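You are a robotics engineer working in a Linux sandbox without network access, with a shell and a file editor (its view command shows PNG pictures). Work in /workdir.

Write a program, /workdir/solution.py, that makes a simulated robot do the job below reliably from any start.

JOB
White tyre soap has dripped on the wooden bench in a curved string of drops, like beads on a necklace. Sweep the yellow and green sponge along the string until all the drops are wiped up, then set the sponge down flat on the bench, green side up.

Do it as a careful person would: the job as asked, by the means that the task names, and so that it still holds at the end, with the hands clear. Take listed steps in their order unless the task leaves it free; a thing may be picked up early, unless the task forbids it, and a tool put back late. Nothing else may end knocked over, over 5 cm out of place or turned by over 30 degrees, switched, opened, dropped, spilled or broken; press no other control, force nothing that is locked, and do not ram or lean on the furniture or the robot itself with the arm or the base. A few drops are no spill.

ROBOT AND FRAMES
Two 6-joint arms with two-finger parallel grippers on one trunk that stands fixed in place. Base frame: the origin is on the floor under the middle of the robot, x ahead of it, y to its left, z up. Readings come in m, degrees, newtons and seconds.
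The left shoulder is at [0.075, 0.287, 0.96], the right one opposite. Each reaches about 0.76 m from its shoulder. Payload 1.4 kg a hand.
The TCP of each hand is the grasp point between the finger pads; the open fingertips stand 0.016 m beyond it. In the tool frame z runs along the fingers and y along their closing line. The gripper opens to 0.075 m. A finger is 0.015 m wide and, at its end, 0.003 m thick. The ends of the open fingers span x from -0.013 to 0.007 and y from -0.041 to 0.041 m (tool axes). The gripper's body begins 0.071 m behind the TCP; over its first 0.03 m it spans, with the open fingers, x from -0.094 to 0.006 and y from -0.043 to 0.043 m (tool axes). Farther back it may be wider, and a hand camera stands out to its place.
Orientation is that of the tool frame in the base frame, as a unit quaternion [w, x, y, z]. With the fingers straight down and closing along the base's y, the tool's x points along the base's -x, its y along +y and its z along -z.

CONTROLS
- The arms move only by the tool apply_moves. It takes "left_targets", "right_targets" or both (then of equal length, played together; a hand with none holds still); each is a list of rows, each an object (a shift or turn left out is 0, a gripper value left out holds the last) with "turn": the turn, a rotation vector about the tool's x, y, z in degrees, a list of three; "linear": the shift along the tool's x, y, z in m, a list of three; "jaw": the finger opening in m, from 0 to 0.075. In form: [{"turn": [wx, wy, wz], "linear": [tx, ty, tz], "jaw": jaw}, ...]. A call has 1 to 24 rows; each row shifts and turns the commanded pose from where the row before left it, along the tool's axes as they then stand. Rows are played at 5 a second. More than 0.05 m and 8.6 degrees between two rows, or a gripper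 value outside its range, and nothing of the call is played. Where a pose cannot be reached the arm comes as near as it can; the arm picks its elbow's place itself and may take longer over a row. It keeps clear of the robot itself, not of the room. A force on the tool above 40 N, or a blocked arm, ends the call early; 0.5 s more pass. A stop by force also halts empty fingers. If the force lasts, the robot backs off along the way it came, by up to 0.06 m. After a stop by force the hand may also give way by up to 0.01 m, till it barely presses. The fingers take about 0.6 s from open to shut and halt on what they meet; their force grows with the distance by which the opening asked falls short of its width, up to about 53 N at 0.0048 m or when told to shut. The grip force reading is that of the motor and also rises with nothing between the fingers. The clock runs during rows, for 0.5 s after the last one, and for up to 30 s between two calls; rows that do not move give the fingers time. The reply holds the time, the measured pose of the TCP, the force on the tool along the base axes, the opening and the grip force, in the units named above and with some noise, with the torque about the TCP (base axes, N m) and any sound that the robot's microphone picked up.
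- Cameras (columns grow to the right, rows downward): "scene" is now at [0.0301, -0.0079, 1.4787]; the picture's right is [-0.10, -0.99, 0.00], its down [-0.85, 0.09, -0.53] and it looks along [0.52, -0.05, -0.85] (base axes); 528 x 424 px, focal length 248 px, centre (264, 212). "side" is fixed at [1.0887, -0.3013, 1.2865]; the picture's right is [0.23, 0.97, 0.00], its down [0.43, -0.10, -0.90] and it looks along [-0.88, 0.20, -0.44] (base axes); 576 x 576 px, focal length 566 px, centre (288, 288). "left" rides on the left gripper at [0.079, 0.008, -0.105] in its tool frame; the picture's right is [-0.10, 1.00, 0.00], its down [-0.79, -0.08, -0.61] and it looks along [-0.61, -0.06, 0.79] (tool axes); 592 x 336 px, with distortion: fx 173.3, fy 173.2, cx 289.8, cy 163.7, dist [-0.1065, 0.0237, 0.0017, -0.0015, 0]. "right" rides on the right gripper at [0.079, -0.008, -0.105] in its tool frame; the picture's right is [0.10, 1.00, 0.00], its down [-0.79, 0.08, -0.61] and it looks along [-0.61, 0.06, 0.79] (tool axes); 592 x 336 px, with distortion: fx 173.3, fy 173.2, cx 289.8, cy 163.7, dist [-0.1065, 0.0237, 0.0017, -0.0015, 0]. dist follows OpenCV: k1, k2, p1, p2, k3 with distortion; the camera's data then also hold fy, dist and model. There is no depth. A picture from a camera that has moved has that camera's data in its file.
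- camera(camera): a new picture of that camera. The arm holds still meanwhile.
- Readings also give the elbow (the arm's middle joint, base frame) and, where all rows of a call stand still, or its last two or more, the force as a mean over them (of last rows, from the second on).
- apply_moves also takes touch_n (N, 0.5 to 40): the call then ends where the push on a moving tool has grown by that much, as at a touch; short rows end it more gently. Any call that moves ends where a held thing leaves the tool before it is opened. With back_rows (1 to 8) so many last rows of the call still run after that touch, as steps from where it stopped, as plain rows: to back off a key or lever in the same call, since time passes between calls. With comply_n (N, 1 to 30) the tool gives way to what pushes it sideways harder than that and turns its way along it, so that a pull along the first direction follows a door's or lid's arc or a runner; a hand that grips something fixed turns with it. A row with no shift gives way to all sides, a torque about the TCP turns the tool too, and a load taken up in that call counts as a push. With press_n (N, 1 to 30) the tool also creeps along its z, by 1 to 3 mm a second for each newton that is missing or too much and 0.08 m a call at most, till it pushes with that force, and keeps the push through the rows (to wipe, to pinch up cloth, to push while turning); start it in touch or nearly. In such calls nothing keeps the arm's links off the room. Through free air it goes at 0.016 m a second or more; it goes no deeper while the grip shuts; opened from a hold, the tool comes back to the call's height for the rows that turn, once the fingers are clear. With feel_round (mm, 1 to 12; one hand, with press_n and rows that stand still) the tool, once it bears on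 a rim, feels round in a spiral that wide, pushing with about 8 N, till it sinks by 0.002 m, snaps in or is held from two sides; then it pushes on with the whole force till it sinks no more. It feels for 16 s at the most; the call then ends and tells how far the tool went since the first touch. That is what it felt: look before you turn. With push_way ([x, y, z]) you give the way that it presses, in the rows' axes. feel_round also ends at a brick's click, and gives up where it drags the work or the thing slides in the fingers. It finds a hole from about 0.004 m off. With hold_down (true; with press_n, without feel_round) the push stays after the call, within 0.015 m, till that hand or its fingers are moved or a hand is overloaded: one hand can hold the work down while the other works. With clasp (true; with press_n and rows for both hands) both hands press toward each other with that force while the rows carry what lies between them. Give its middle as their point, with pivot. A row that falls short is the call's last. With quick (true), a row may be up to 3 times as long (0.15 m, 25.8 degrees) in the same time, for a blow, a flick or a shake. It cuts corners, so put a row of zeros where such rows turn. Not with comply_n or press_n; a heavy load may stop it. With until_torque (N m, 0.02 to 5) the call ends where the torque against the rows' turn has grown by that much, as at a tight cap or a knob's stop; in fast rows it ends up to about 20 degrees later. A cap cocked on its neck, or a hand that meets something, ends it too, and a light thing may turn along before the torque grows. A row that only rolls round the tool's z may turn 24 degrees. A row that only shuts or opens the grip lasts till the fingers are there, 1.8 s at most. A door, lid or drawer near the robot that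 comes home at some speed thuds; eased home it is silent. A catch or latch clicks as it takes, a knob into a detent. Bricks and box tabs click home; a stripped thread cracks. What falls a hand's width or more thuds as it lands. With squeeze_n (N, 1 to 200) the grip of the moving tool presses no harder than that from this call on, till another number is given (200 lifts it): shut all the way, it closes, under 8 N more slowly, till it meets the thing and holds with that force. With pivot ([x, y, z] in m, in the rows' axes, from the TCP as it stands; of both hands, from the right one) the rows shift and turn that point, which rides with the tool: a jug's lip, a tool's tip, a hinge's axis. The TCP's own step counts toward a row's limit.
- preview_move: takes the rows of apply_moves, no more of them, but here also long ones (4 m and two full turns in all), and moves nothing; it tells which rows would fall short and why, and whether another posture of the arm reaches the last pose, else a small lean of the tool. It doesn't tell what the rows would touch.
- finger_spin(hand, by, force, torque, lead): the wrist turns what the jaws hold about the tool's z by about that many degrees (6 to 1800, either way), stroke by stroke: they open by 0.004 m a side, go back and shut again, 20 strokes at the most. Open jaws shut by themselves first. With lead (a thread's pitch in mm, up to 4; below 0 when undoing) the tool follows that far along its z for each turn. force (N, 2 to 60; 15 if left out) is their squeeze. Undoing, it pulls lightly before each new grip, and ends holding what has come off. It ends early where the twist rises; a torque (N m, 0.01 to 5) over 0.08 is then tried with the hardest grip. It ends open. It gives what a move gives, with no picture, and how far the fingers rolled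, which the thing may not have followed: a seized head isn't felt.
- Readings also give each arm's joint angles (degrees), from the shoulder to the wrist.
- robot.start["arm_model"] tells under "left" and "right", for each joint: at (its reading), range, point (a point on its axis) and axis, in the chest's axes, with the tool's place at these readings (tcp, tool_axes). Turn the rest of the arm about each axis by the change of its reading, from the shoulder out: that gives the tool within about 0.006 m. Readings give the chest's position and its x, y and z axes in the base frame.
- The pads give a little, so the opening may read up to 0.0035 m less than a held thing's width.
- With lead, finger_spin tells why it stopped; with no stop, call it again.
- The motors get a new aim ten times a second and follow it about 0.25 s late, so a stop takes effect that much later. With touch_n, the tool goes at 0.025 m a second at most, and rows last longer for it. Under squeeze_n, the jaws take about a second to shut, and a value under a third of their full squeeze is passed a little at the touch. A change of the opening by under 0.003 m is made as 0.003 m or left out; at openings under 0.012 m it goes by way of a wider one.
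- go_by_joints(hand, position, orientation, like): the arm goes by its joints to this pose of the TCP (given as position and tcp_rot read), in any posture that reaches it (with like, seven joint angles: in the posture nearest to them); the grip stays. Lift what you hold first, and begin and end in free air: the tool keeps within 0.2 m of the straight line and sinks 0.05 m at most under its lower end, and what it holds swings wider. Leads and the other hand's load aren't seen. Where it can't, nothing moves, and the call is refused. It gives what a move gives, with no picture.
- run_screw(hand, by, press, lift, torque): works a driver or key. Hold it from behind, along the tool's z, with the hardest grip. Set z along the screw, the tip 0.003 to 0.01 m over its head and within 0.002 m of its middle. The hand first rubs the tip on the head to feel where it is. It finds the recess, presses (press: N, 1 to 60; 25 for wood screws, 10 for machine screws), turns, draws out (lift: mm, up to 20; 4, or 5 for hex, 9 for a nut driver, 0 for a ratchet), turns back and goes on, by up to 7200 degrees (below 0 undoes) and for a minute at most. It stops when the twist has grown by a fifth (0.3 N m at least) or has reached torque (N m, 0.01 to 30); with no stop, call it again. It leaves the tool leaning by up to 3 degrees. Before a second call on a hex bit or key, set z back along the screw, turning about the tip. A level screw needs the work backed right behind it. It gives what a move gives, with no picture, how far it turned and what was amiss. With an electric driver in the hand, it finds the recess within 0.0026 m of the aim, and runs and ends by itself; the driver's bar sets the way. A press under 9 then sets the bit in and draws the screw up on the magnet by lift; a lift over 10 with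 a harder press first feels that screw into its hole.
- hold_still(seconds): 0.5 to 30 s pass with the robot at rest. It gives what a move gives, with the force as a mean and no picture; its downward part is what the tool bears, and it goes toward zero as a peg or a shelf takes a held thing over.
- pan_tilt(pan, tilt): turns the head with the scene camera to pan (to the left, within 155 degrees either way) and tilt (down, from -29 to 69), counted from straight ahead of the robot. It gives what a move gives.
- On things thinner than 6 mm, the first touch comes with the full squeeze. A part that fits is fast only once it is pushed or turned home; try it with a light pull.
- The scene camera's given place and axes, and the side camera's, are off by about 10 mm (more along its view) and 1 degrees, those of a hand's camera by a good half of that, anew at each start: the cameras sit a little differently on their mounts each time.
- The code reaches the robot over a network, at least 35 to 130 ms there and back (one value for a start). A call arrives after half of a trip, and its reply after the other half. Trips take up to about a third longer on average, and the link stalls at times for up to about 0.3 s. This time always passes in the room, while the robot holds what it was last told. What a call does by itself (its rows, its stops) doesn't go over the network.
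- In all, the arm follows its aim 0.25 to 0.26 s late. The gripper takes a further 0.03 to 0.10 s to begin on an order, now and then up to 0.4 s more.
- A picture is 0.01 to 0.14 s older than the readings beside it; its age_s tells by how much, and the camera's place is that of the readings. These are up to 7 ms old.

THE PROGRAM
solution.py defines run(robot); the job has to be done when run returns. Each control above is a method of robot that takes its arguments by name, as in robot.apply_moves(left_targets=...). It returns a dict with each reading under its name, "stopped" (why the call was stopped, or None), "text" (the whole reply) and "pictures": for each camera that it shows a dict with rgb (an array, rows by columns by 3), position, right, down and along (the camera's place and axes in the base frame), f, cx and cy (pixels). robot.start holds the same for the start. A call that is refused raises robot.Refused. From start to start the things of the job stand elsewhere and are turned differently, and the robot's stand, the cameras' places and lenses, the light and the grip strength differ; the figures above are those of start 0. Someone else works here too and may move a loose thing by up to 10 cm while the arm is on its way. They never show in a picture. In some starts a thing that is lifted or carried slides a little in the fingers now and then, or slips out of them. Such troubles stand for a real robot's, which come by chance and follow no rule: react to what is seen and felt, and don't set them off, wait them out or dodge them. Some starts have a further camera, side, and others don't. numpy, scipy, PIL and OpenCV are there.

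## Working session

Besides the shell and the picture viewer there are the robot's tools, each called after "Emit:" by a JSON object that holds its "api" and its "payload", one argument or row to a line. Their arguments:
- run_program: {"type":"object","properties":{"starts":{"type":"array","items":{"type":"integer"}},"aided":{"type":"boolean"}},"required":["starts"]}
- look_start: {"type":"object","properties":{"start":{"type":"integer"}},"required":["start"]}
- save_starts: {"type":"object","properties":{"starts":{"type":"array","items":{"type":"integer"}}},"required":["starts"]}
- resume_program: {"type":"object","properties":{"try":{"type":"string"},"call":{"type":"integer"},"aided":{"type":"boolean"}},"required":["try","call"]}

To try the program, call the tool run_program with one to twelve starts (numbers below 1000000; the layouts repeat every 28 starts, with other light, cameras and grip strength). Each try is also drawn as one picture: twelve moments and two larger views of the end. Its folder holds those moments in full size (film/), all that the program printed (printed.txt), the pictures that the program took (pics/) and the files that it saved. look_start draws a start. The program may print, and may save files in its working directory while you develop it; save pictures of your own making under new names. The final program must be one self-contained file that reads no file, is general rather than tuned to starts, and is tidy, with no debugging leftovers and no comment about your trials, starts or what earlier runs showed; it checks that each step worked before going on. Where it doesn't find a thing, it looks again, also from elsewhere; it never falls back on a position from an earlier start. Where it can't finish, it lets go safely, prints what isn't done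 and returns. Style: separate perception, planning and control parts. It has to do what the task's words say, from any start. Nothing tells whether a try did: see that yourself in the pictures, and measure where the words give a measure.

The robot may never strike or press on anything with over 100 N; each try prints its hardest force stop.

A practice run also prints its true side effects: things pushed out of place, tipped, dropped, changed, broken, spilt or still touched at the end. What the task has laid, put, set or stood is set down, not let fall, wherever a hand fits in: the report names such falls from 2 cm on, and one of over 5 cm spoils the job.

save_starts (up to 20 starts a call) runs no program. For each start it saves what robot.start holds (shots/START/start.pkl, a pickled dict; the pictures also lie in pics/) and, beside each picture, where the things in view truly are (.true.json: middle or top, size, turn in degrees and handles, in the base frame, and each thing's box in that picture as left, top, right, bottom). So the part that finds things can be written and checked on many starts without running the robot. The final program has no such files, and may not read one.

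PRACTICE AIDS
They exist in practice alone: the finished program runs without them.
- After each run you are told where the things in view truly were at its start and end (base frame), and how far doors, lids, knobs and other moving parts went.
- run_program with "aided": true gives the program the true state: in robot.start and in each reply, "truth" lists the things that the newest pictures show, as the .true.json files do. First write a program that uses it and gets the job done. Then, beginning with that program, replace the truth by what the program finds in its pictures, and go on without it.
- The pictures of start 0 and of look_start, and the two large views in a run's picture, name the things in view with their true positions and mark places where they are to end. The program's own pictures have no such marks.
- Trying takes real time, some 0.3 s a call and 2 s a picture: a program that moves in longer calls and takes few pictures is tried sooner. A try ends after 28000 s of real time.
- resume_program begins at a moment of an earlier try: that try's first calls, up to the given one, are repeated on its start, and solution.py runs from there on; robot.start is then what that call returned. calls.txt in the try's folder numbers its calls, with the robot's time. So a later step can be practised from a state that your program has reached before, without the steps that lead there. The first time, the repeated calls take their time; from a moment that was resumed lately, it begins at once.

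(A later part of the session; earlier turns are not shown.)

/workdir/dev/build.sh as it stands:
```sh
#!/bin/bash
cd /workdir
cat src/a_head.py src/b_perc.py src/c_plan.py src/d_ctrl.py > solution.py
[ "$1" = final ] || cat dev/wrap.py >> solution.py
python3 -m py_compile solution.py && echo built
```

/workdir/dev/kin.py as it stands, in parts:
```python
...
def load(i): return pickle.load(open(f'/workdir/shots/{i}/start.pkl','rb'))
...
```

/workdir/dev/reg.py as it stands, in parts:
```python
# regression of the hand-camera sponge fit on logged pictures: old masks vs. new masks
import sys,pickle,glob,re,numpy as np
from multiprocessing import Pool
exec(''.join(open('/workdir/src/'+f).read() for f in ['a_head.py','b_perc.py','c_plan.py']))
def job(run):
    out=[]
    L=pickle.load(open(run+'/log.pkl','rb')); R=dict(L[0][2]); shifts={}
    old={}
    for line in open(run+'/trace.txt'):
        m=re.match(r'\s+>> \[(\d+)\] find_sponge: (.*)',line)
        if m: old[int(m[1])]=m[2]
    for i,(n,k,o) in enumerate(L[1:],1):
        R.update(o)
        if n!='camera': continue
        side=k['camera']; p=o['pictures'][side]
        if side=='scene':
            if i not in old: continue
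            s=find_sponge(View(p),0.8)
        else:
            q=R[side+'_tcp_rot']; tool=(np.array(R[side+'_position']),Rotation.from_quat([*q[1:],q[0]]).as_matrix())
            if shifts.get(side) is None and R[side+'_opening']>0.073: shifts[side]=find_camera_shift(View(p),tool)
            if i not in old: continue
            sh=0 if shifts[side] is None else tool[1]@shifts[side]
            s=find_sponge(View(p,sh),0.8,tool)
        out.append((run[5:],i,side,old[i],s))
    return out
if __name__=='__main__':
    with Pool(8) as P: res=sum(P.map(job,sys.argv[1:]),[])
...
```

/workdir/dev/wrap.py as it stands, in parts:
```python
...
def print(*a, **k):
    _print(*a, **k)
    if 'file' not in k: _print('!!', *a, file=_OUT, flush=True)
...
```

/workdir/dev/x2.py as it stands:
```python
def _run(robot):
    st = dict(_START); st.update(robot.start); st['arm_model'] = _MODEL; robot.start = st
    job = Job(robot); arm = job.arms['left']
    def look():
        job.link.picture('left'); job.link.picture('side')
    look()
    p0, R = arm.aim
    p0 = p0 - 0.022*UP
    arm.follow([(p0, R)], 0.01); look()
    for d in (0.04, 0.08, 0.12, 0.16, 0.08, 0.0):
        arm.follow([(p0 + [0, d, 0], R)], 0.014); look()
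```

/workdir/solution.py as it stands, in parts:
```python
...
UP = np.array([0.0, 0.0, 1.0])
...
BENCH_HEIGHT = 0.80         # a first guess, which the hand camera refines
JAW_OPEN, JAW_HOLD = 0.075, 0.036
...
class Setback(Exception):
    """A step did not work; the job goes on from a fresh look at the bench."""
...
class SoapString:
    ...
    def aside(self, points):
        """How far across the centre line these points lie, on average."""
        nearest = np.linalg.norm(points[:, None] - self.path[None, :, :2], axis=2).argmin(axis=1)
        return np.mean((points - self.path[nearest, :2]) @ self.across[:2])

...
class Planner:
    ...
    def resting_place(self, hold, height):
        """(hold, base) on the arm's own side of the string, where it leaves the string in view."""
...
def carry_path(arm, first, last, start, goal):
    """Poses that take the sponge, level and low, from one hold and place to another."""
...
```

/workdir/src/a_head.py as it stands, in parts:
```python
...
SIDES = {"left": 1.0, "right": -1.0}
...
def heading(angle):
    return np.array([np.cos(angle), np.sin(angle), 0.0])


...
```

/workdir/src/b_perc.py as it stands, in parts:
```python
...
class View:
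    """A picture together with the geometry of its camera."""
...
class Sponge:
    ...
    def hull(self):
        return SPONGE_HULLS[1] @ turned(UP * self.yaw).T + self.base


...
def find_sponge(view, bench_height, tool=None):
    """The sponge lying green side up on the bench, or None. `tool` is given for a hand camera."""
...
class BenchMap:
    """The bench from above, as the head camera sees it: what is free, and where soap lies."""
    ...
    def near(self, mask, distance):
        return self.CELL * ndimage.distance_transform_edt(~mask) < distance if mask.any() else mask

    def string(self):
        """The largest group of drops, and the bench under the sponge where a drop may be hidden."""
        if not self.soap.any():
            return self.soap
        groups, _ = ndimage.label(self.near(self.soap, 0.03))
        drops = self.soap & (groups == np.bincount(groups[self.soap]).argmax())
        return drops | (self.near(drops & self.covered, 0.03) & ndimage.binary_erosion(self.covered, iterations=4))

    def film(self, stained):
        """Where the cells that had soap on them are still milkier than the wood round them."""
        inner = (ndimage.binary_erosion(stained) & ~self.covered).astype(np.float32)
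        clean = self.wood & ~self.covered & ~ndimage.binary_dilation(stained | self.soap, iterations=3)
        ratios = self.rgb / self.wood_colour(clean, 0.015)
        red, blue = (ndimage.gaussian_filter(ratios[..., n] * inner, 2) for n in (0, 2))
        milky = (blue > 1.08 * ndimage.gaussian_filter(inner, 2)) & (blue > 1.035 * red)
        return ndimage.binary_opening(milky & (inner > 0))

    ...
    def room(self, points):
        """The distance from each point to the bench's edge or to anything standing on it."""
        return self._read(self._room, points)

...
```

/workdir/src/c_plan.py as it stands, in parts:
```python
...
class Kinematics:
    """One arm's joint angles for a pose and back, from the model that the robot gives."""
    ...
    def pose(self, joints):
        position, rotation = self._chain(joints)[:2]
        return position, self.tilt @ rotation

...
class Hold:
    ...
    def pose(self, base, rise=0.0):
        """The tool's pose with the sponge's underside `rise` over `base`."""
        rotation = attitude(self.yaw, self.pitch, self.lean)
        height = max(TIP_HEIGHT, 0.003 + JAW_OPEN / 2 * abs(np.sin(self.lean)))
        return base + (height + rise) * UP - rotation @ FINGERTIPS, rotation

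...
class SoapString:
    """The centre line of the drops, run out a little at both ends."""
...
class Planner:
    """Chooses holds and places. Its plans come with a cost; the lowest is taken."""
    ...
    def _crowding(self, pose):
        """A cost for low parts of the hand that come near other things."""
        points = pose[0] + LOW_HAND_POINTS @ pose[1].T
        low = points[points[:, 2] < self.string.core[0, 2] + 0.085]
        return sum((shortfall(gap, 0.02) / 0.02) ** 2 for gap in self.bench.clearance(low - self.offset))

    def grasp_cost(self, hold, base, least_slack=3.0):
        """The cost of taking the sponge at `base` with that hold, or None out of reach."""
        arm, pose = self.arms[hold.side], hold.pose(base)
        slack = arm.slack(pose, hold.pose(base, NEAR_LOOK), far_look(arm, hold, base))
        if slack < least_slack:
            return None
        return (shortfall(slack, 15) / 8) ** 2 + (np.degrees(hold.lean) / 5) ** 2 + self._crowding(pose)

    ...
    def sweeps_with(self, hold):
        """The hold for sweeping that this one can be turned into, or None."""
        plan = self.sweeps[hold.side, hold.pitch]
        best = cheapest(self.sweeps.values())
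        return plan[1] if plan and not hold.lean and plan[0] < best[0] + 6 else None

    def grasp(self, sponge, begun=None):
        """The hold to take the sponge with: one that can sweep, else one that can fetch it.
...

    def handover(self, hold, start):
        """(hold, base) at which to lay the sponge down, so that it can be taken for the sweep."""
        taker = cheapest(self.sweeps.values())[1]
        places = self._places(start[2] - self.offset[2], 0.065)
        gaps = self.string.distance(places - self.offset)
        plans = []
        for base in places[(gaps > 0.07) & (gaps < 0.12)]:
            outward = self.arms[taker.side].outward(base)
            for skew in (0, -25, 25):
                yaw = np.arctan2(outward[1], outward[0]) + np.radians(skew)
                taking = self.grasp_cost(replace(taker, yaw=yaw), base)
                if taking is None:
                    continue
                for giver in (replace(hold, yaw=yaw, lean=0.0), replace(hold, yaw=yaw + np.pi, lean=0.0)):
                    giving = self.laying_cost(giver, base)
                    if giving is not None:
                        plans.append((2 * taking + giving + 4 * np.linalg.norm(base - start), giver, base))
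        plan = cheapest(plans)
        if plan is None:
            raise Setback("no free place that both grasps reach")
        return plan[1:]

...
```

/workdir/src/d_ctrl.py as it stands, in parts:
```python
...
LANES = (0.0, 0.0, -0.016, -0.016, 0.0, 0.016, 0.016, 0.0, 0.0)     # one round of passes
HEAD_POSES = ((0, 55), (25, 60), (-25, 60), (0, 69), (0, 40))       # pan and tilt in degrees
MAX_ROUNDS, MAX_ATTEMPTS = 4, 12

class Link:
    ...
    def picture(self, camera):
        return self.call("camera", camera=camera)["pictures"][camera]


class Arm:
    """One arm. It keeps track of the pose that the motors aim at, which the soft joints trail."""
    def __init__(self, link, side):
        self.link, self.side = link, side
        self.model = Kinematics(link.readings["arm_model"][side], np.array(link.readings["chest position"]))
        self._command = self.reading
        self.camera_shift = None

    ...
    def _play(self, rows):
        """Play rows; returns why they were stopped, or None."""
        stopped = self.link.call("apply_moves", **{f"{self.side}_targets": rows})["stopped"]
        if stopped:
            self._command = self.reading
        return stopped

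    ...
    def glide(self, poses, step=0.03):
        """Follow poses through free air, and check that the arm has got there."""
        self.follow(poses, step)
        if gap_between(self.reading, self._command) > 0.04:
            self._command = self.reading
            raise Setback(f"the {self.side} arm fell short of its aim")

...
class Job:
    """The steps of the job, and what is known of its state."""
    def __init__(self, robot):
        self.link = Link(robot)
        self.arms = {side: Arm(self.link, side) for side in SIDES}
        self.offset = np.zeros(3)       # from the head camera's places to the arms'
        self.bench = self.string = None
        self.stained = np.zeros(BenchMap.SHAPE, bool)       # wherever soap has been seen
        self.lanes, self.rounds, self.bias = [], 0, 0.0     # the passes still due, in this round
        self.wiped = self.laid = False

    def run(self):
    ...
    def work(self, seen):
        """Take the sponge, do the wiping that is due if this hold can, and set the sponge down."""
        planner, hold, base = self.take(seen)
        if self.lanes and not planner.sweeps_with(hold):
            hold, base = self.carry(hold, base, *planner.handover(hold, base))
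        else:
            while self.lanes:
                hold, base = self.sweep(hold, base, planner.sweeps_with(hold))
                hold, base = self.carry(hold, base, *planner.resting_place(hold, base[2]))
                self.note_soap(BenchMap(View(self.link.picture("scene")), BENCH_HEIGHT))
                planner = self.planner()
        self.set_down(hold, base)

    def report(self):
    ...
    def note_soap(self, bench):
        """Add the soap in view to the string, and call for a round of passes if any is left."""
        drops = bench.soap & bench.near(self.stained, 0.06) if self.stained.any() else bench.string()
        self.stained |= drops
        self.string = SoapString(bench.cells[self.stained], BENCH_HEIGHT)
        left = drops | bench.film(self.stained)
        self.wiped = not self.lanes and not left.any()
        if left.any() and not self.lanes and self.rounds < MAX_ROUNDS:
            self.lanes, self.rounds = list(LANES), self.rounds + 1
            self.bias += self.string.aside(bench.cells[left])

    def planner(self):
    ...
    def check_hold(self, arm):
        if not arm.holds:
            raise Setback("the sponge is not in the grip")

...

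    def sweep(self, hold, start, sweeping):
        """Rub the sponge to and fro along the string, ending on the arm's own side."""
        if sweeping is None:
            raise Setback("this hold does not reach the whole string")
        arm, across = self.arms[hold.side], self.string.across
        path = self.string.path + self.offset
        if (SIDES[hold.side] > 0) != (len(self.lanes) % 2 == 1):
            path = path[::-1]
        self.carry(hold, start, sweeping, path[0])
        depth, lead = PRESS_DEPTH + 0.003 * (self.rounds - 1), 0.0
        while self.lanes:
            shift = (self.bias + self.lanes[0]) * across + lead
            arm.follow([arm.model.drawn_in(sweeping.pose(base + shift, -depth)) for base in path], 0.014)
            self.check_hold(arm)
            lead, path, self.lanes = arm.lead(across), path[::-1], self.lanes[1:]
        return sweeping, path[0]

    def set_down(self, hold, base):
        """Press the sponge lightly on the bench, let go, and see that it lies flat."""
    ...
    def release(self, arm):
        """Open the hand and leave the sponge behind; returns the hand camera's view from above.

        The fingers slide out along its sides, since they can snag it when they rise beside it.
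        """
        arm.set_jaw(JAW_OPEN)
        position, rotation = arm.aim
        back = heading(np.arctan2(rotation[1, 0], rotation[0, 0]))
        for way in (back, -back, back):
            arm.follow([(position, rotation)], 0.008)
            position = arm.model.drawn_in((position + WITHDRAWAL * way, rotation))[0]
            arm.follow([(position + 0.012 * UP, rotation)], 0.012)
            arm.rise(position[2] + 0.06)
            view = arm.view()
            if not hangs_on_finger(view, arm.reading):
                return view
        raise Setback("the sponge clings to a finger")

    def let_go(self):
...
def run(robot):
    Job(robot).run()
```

View /workdir/dev/m.png

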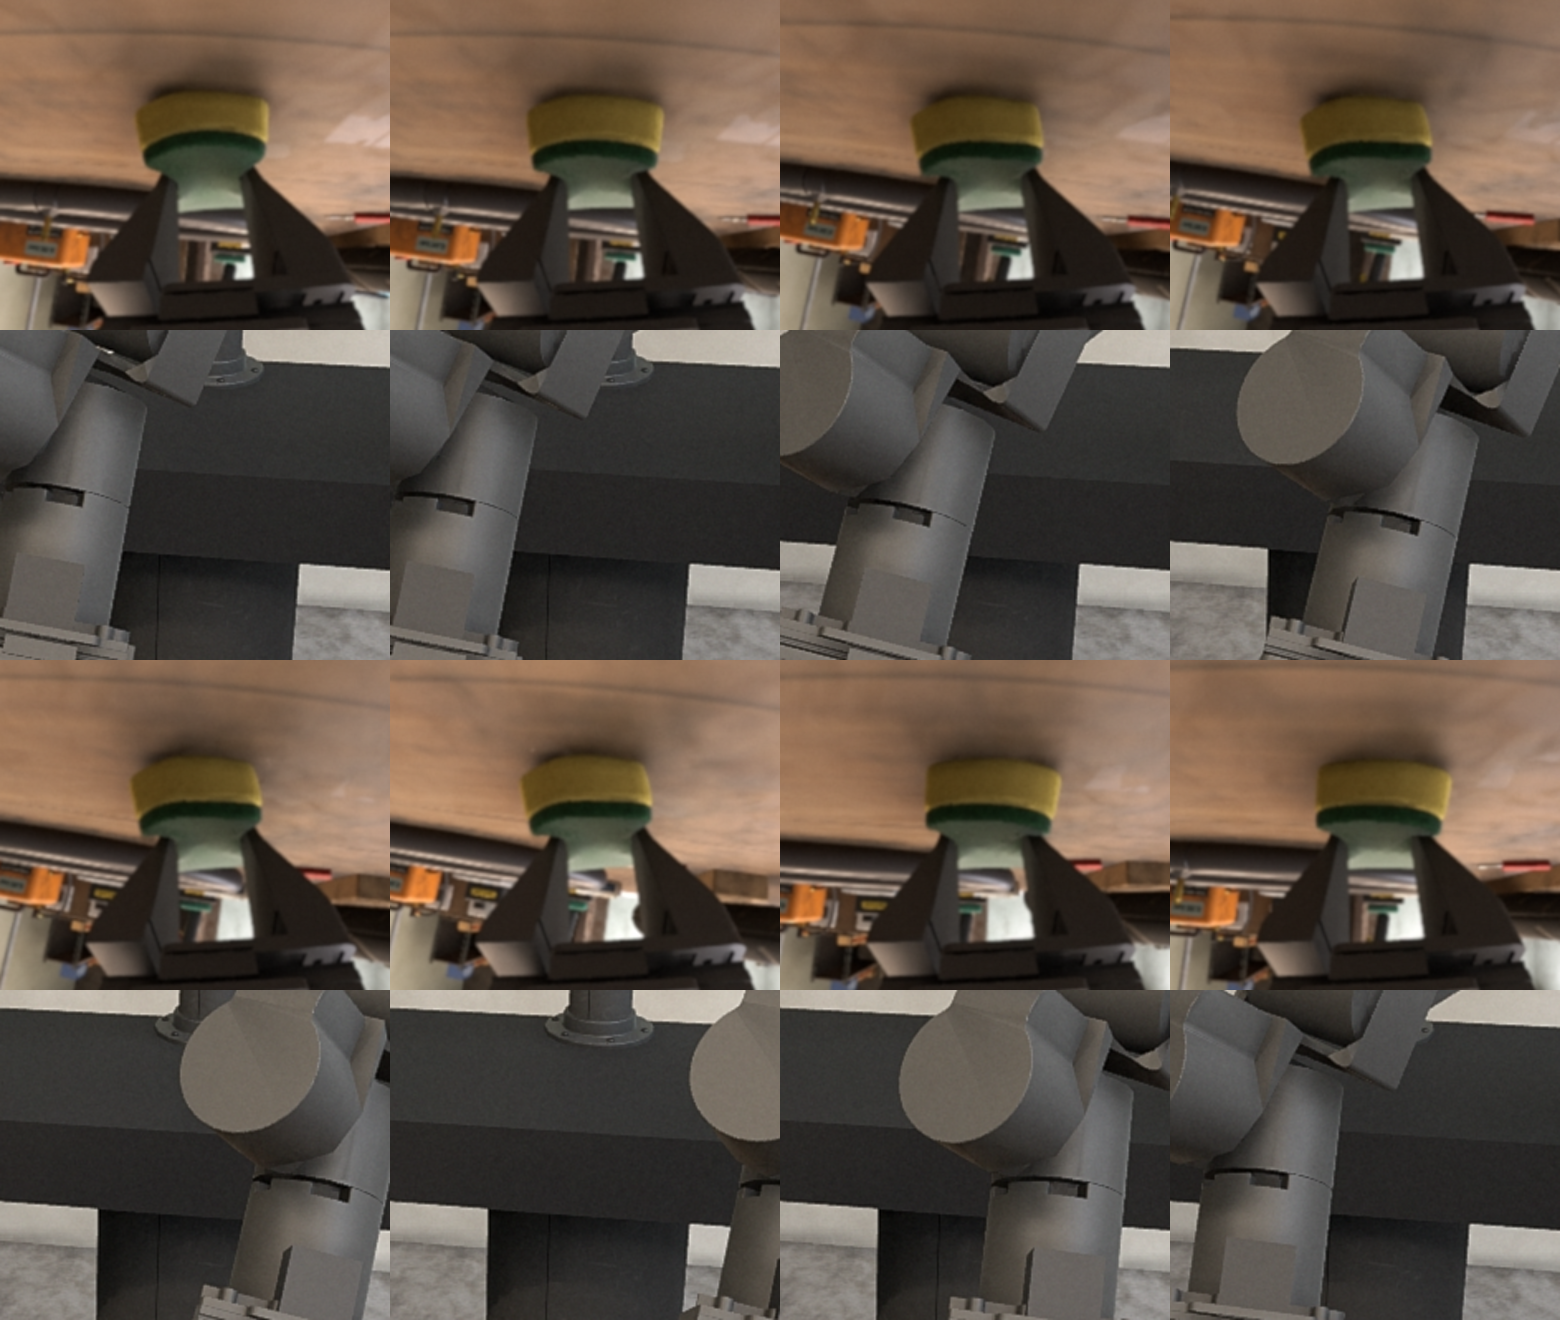

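```bash
cd /workdir && cat > dev/reach.py <<'EOF'
import sys,pickle,time,numpy as np
from multiprocessing import Pool
exec(''.join(open('/workdir/src/'+f).read() for f in ['a_head.py','b_perc.py','c_plan.py']))
def job(run):
    rng=np.random.default_rng(int(run.split('start')[-1]))
    L=pickle.load(open(run+'/log.pkl','rb')); st=L[0][2]
    arms={s:Kinematics(st['arm_model'][s],np.array(st['chest position'])) for s in SIDES}
    v=View([o['pictures']['scene'] for n,k,o in L if n=='camera' and k['camera']=='scene'][0])
    sp=find_sponge(v,0.8); b=BenchMap(v,0.8,sp); S=SoapString(b.cells[b.string()],0.8)
    P=Planner(arms,b,S,np.array([0,0,0.01])); out=[]
    while len(out)<14:
        a=rng.uniform(0,2*np.pi); r=rng.uniform(0.04,0.10)
        s=replace(sp,base=sp.base+r*heading(a)+[0,0,0.01],yaw=sp.yaw+rng.uniform(-0.6,0.6))
        if b.room(s.hull()[:20]).min()<0.003: continue
        try:
            h=P.grasp(s); res='direct'
            if not P.sweeps_with(h): P.handover(h,s.base); res='handover'
            c=P.grasp_cost(h,s.base); cr=P._crowding(h.pose(s.base))
        except Setback as e: res=str(e); h=None; c=cr=0
        out.append((run[-8:],s.base[:2].round(3),round(np.degrees(s.yaw)),res,h and (h.side,round(np.degrees(h.pitch)),round(np.degrees(h.lean))),round(c,1),round(cr,1)))
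    return out
if __name__=='__main__':
    with Pool(2) as P: res=sum(P.map(job,sys.argv[1:]),[])
    from collections import Counter
    print(Counter(r[3] for r in res))
    for r in res:
        if r[4] is None or abs(r[4][2])>=15 or r[6]>0.5: print(*r)
EOF
time python3 dev/reach.py runs/009_start* runs/010_start*
```

```text
Counter({'direct': 185, 'handover': 151})
_start10 [ 0.621 -0.208] 94 handover ('right', 20, -15) 10.1 1.0
_start10 [ 0.62  -0.306] 70 handover ('right', 40, -5) 2.2 0.8
_start13 [ 0.551 -0.231] 80 handover ('right', 15, 0) 1.0 1.0
_start13 [ 0.547 -0.168] 80 handover ('right', 15, 0) 0.9 0.9
_start13 [ 0.548 -0.13 ] 81 handover ('right', 20, 0) 1.0 1.0
9_start4 [ 0.597 -0.074] -66 handover ('left', 40, 15) 9.2 0.0
9_start6 [ 0.563 -0.082] 88 handover ('right', 25, -5) 2.1 1.0
9_start9 [ 0.61 -0.06] -88 handover ('right', 35, -15) 9.1 0.0
_start49 [ 0.605 -0.226] 82 handover ('right', 40, -5) 1.9 0.7
_start49 [ 0.599 -0.168] 105 handover ('right', 15, -15) 9.0 0.0
_start49 [ 0.627 -0.051] 83 handover ('right', 40, -15) 10.0 1.0
_start54 [ 0.61  -0.126] -66 handover ('right', 25, 15) 10.5 0.0
real	0m26.708s
user	0m48.716s
sys	0m0.601s
```

```bash
cd /workdir && ls runs/010_start45 shots | head -30; python3 - <<'EOF'
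import glob,re,json,pickle,numpy as np
exec(''.join(open('/workdir/src/'+f).read() for f in ['a_head.py','b_perc.py']))
truth={45:(.444,-.084),46:(.504,-.169),47:(.475,-.112),48:(.591,-.099),49:(.589,-.123),50:(.414,-.099),51:(.568,.002),52:(.47,-.164),53:(.476,-.226),54:(.55,-.126),55:(.54,-.175),56:(.476,-.166)}
for run in sorted(glob.glob('runs/009*')+glob.glob('runs/010*')):
    n=int(run.split('start')[-1])
    if n not in truth:
        for f in glob.glob(f'shots/{n}/pics/*.true.json'):
            J=json.load(open(f)); J=J if isinstance(J,list) else J.get('things',J)
            for t in J:
                if isinstance(t,dict) and t.get('name')=='sponge': truth[n]=t['middle'][:2]
    T=open(run+'/trace.txt').read().splitlines()
    sp=[np.array(re.search(r'\[([^\]]*)\] yaw',l)[1].split(),float) for l in T if 'find_sponge: Sponge' in l]
    L=pickle.load(open(run+'/log.pkl','rb'))
    P=[o['pictures']['scene'] for m,k,o in L if m=='camera' and k['camera']=='scene']
    extra=[]; st=None
    for p in P:
        v=View(p); b=BenchMap(v,0.8,find_sponge(v,0.8))
        if st is None: st=b.string()
        e=b.soap&~b.near(st,0.01); extra.append((int(e.sum()),b.cells[e].mean(0).round(2).tolist()) if e.any() else 0)
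    print(n, None if n not in truth else ((1000*(sp[0][:2]-truth[n])).round(), (1000*(sp[2][:2]-truth[n])).round()), extra)
EOF
```

```text
runs/010_start45:
calls.txt
film
film.png
log.pkl
pics
printed.txt
solution.py
trace.txt

shots:
0
1
10
11
12
13
14
15
16
17
18
19
2
20
21
22
23
24
25Traceback (most recent call last):
  File "<stdin>", line 10, in <module>
KeyError: 'middle'
```

```bash
cd /workdir && cat shots/10/pics/*scene.true.json | head -c 600; echo; python3 - <<'EOF'
import glob,re,json,pickle,numpy as np
exec(''.join(open('/workdir/src/'+f).read() for f in ['a_head.py','b_perc.py']))
truth={45:(.444,-.084),46:(.504,-.169),47:(.475,-.112),48:(.591,-.099),49:(.589,-.123),50:(.414,-.099),51:(.568,.002),52:(.47,-.164),53:(.476,-.226),54:(.55,-.126),55:(.54,-.175),56:(.476,-.166)}
for run in sorted(glob.glob('runs/009*')+glob.glob('runs/010*')):
    n=int(run.split('start')[-1])
    if n not in truth:
        for f in glob.glob(f'shots/{n}/pics/*.true.json'):
            J=json.load(open(f)); J=J if isinstance(J,list) else J.get('things',J)
            for t in J:
                if isinstance(t,dict) and t.get('name')=='sponge': truth[n]=[v for k,v in t.items() if k.startswith(('mid','top'))][0][:2]
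    T=open(run+'/trace.txt').read().splitlines()
    sp=[np.array(re.search(r'\[([^\]]*)\] yaw',l)[1].split(),float) for l in T if 'find_sponge: Sponge' in l]
    L=pickle.load(open(run+'/log.pkl','rb'))
    P=[o['pictures']['scene'] for m,k,o in L if m=='camera' and k['camera']=='scene']
    extra=[]; st=None
    for p in P:
        v=View(p); b=BenchMap(v,0.8,find_sponge(v,0.8))
        if st is None: st=b.string()
        e=b.soap&~b.near(st,0.01); extra.append((int(e.sum()),b.cells[e].mean(0).round(2).tolist()) if e.any() else 0)
    print(n, None if n not in truth else ((1000*(sp[0][:2]-truth[n])).round(), (1000*(sp[2][:2]-truth[n])).round()), extra)
EOF
```

```text
{"time_s": 0.0, "things": [{"name": "sponge", "centre": [0.583, -0.236, 0.816], "corners": [[0.628, -0.206, 0.803], [0.572, -0.183, 0.817], [0.538, -0.266, 0.829], [0.594, -0.289, 0.817]], "top_z": 0.832, "box": [269, 217, 298, 239]}]}Traceback (most recent call last):
  File "<stdin>", line 10, in <module>
TypeError: 'float' object is not subscriptable
```

```bash
cd /workdir && python3 - <<'EOF'
import glob,re,json,pickle,numpy as np
exec(''.join(open('/workdir/src/'+f).read() for f in ['a_head.py','b_perc.py']))
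truth={45:(.444,-.084),46:(.504,-.169),47:(.475,-.112),48:(.591,-.099),49:(.589,-.123),50:(.414,-.099),51:(.568,.002),52:(.47,-.164),53:(.476,-.226),54:(.55,-.126),55:(.54,-.175),56:(.476,-.166)}
for run in sorted(glob.glob('runs/009*')+glob.glob('runs/010*')):
    n=int(run.split('start')[-1])
    if n not in truth:
        for f in glob.glob(f'shots/{n}/pics/*.true.json'):
            for t in json.load(open(f))['things']:
                if t.get('name')=='sponge': truth[n]=t['centre'][:2]
    T=open(run+'/trace.txt').read().splitlines()
    sp=[np.array(re.search(r'\[([^\]]*)\] yaw',l)[1].split(),float) for l in T if 'find_sponge: Sponge' in l]
    L=pickle.load(open(run+'/log.pkl','rb'))
    P=[o['pictures']['scene'] for m,k,o in L if m=='camera' and k['camera']=='scene']
    extra=[]; st=None
    for p in P:
        v=View(p); b=BenchMap(v,0.8,find_sponge(v,0.8))
        if st is None: st=b.string()
        e=b.soap&~b.near(st,0.01); extra.append((int(e.sum()),b.cells[e].mean(0).round(2).tolist()) if e.any() else 0)
    print(n, None if n not in truth else ((1000*(sp[0][:2]-truth[n])).round(), (1000*(sp[2][:2]-truth[n])).round()), extra)
EOF
```

```text
10 (array([  7., -18.]), array([ 6., -3.])) [(18, [0.74, 0.16]), (18, [0.74, 0.16]), (18, [0.74, 0.16]), (15, [0.74, 0.16])]
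11 (array([ 5., -8.]), array([-5.,  1.])) [(13, [0.57, 0.11]), (14, [0.57, 0.11]), (13, [0.57, 0.11])]
12 (array([-19., -17.]), array([ 5., -2.])) [(12, [0.64, 0.16]), (15, [0.64, 0.16]), (12, [0.65, 0.16])]
13 (array([-14., -19.]), array([-1., -5.])) [(13, [0.66, 0.22]), (7, [0.66, 0.22]), (7, [0.66, 0.22]), (7, [0.66, 0.22])]
14 (array([ -3., -14.]), array([ -6., -16.])) [0, 0, (6, [0.73, 0.1])]
15 (array([11.,  1.]), array([-5., 11.])) [(10, [0.81, 0.17]), (10, [0.81, 0.17]), (9, [0.81, 0.17])]
16 (array([-15.,   2.]), array([-5., -2.])) [(14, [0.71, 0.18]), (15, [0.71, 0.18]), (12, [0.71, 0.18]), (11, [0.71, 0.18])]
3 (array([-5., -4.]), array([-6., -9.])) [0, 0, 0]
4 (array([19.,  6.]), array([-0.,  7.])) [(6, [0.76, 0.24]), (6, [0.76, 0.24]), 0]
5 (array([-5., 18.]), array([ 0., -7.])) [(9, [0.71, 0.12]), (8, [0.7, 0.12]), (8, [0.7, 0.12])]
6 (array([-3., 20.]), array([ 1., -3.])) [(14, [0.67, 0.25]), (14, [0.67, 0.25]), (14, [0.67, 0.25]), (14, [0.67, 0.25])]
9 (array([ 6., -1.]), array([-6., 16.])) [(20, [0.74, 0.13]), (21, [0.74, 0.13]), (22, [0.74, 0.13]), (20, [0.74, 0.13])]
45 (array([-24.,  -1.]), array([-4.,  8.])) [(16, [0.6, 0.18]), (17, [0.6, 0.18]), (17, [0.6, 0.18])]
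46 (array([ -4., -18.]), array([-1., -3.])) [(20, [0.77, 0.16]), (19, [0.77, 0.16]), (6, [0.77, 0.15]), (18, [0.77, 0.16])]
47 (array([-6.,  2.]), array([-2.,  0.])) [0, (15, [0.72, 0.13]), 0]
48 (array([-15.,  -8.]), array([-7.,  1.])) [(15, [0.7, 0.11]), (8, [0.71, 0.11]), (8, [0.71, 0.11])]
49 (array([-0., -4.]), array([ 2., -5.])) [(12, [0.74, 0.16]), (12, [0.74, 0.16]), (13, [0.74, 0.16]), (12, [0.74, 0.16])]
50 (array([-1., 10.]), array([ 6., 10.])) [0, 0, 0]
51 (array([ 2., 15.]), array([-9., -5.])) [(8, [0.73, 0.25]), (7, [0.73, 0.25]), 0]
52 (array([ 6., -8.]), array([-0., -0.])) [(7, [0.74, 0.12]), (6, [0.74, 0.12]), (7, [0.74, 0.12]), (6, [0.74, 0.12])]
53 (array([5., 8.]), array([-4., -0.])) [(10, [0.74, 0.14]), (9, [0.74, 0.14]), (9, [0.74, 0.14]), (10, [0.74, 0.14])]
54 (array([ -5., -13.]), array([-2., 11.])) [0, (6, [0.72, 0.11]), (7, [0.72, 0.11]), (6, [0.72, 0.11])]
55 (array([22., 10.]), array([-4.,  3.])) [(16, [0.69, 0.26]), (16, [0.69, 0.26]), (14, [0.7, 0.26]), (16, [0.69, 0.26])]
56 (array([ 4., -2.]), array([ 7., 13.])) [(11, [0.68, 0.22]), (12, [0.68, 0.22]), (14, [0.69, 0.22]), (14, [0.69, 0.22])]
```

```bash
cd /workdir && python3 - <<'EOF'
p='src/b_perc.py'; s=open(p).read()
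old=s[s.index('    def string(self):'):s.index('    def film(self')]
new='''    def string(self):
        """The main group of drops, sizeable groups near it, and where the sponge may hide a drop."""
        if not self.soap.any():
            return self.soap
        groups, count = ndimage.label(self.near(self.soap, 0.03))
        sizes = np.bincount(groups[self.soap], minlength=count + 1)[groups]
        drops = self.soap & (sizes > 0.12 * sizes.max()) & self.near(sizes == sizes.max(), 0.14)
        return drops | (self.near(drops & self.covered, 0.03) & ndimage.binary_erosion(self.covered, iterations=4))

'''
s=s.replace(old,new); open(p,'w').write(s)

p='src/d_ctrl.py'; s=open(p).read()
def rep(a,b):
    global s
    assert s.count(a)==1,a
    s=s.replace(a,b)
rep('MAX_ROUNDS, MAX_ATTEMPTS = 4, 12','ROUNDS_PER_HOLD, MAX_ROUNDS, MAX_ATTEMPTS = 2, 5, 12')
rep('''        self.lanes, self.rounds, self.bias = [], 0, 0.0     # the passes still due, in this round
''','''        self.lanes, self.rounds = [], 0     # the passes still due, and the rounds begun
''')
rep('''        if self.lanes and not planner.sweeps_with(hold):
            hold, base = self.carry(hold, base, *planner.handover(hold, base))
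        else:
            while self.lanes:
                hold, base = self.sweep(hold, base, planner.sweeps_with(hold))
                hold, base = self.carry(hold, base, *planner.resting_place(hold, base[2]))
                self.note_soap(BenchMap(View(self.link.picture("scene")), BENCH_HEIGHT))
                planner = self.planner()
        self.set_down(hold, base)
''','''        if self.lanes and planner.sweeps_with(hold):
            hold, base = self.wipe(planner, hold, base)
        elif self.lanes:
            hold, base = self.carry(hold, base, *planner.handover(hold, base))
        self.set_down(hold, base)
''')
rep('''        """Add the soap in view to the string, and call for a round of passes if any is left."""
''','''        """Add the soap in view to the string and call for a round of passes; returns where soap is left."""
''')
rep('''            self.lanes, self.rounds = list(LANES), self.rounds + 1
            self.bias += self.string.aside(bench.cells[left])
''','''            self.lanes, self.rounds = list(LANES), self.rounds + 1
        return bench.cells[left]
''')
rep('''    def sweep(self, hold, start, sweeping):
        """Rub the sponge to and fro along the string, ending on the arm's own side."""
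        if sweeping is None:
            raise Setback("this hold does not reach the whole string")
''','''    def wipe(self, planner, hold, base):
        """Sweep, move aside and look; where soap is left, sweep again nearer to it."""
        sweeping, bias = planner.sweeps_with(hold), 0.0
        for _ in range(ROUNDS_PER_HOLD):
            hold, base = self.sweep(hold, base, sweeping, bias)
            hold, base = self.carry(hold, base, *planner.resting_place(hold, base[2]))
            left = self.note_soap(BenchMap(View(self.link.picture("scene")), BENCH_HEIGHT))
            if not self.lanes:
                break
            bias += self.string.aside(left)
        return hold, base

    def sweep(self, hold, start, sweeping, bias):
        """Rub the sponge to and fro along the string, ending on the arm's own side."""
''')
rep('(self.bias + self.lanes[0])','(bias + self.lanes[0])')
rep('''            arm.follow([(position, rotation)], 0.008)
            position = arm.model.drawn_in''','''            position = arm.model.drawn_in''')
rep('''                return view
        raise Setback("the sponge clings''','''                return view
            arm.follow([(position, rotation)], 0.008)
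        raise Setback("the sponge clings''')
open(p,'w').write(s)
EOF
cat > dev/x3.py <<'EOF'

# fault injection
def _inject(robot):
    import zlib
    rng = np.random.default_rng(zlib.crc32(robot.start['pictures']['scene']['rgb'].tobytes()))
    kind = _KINDS[rng.integers(len(_KINDS))]; a = rng.uniform(0, 2*np.pi); state = {'done': False, 'n': 0}
    print('FAULT', kind, round(np.degrees(a)))
    if kind in 'AB':
        ap = Job.approach
        def approach(self, seen):
            if not state['done']:
                state['done'] = True
                seen.base = seen.base + (0.038 if kind == 'A' else 0.09) * heading(a)
                if kind == 'B': seen.yaw += rng.uniform(-0.5, 0.5)
            return ap(self, seen)
        Job.approach = approach
    def drop(arm, up):
        arm._play([{'jaw': 0.075}, {}, {}])
        if up:
            p, R = arm.aim; arm.follow([(p + up*UP, R)], 0.01)
        arm._play([{'jaw': JAW_HOLD}, {}, {}])
    if kind == 'C':
        cp = Job.carry
        def carry(self, hold, start, goal_hold, goal):
            if not state['done']:
                state['done'] = True
                arm = self.arms[hold.side]; way = carry_path(arm.model, hold, goal_hold, start, goal)
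                arm.glide(way[:1+len(way)//2], 0.025); drop(arm, 0); self.check_hold(arm)
                arm.glide(way[len(way)//2:], 0.025); self.check_hold(arm)
                return goal_hold, goal
            return cp(self, hold, start, goal_hold, goal)
        Job.carry = carry
    if kind == 'D':
        fo = Arm.follow; when = rng.integers(1, 5); at = rng.integers(4, 10)
        def follow(self, poses, step=0.03):
            if step == 0.014 and not state['done']:
                state['n'] += 1
                if state['n'] == when:
                    state['done'] = True
                    fo(self, poses[:at], step); drop(self, 0.05); raise Setback('injected: the held thing left the tool')
            return fo(self, poses, step)
        Arm.follow = follow
_KINDS = 'AABCD'
_run0 = _run
def _run(robot):
    _inject(robot); _run0(robot)
EOF
dev/build.sh && cat dev/x3.py >> solution.py && python3 -m py_compile solution.py
```

```text
built
```

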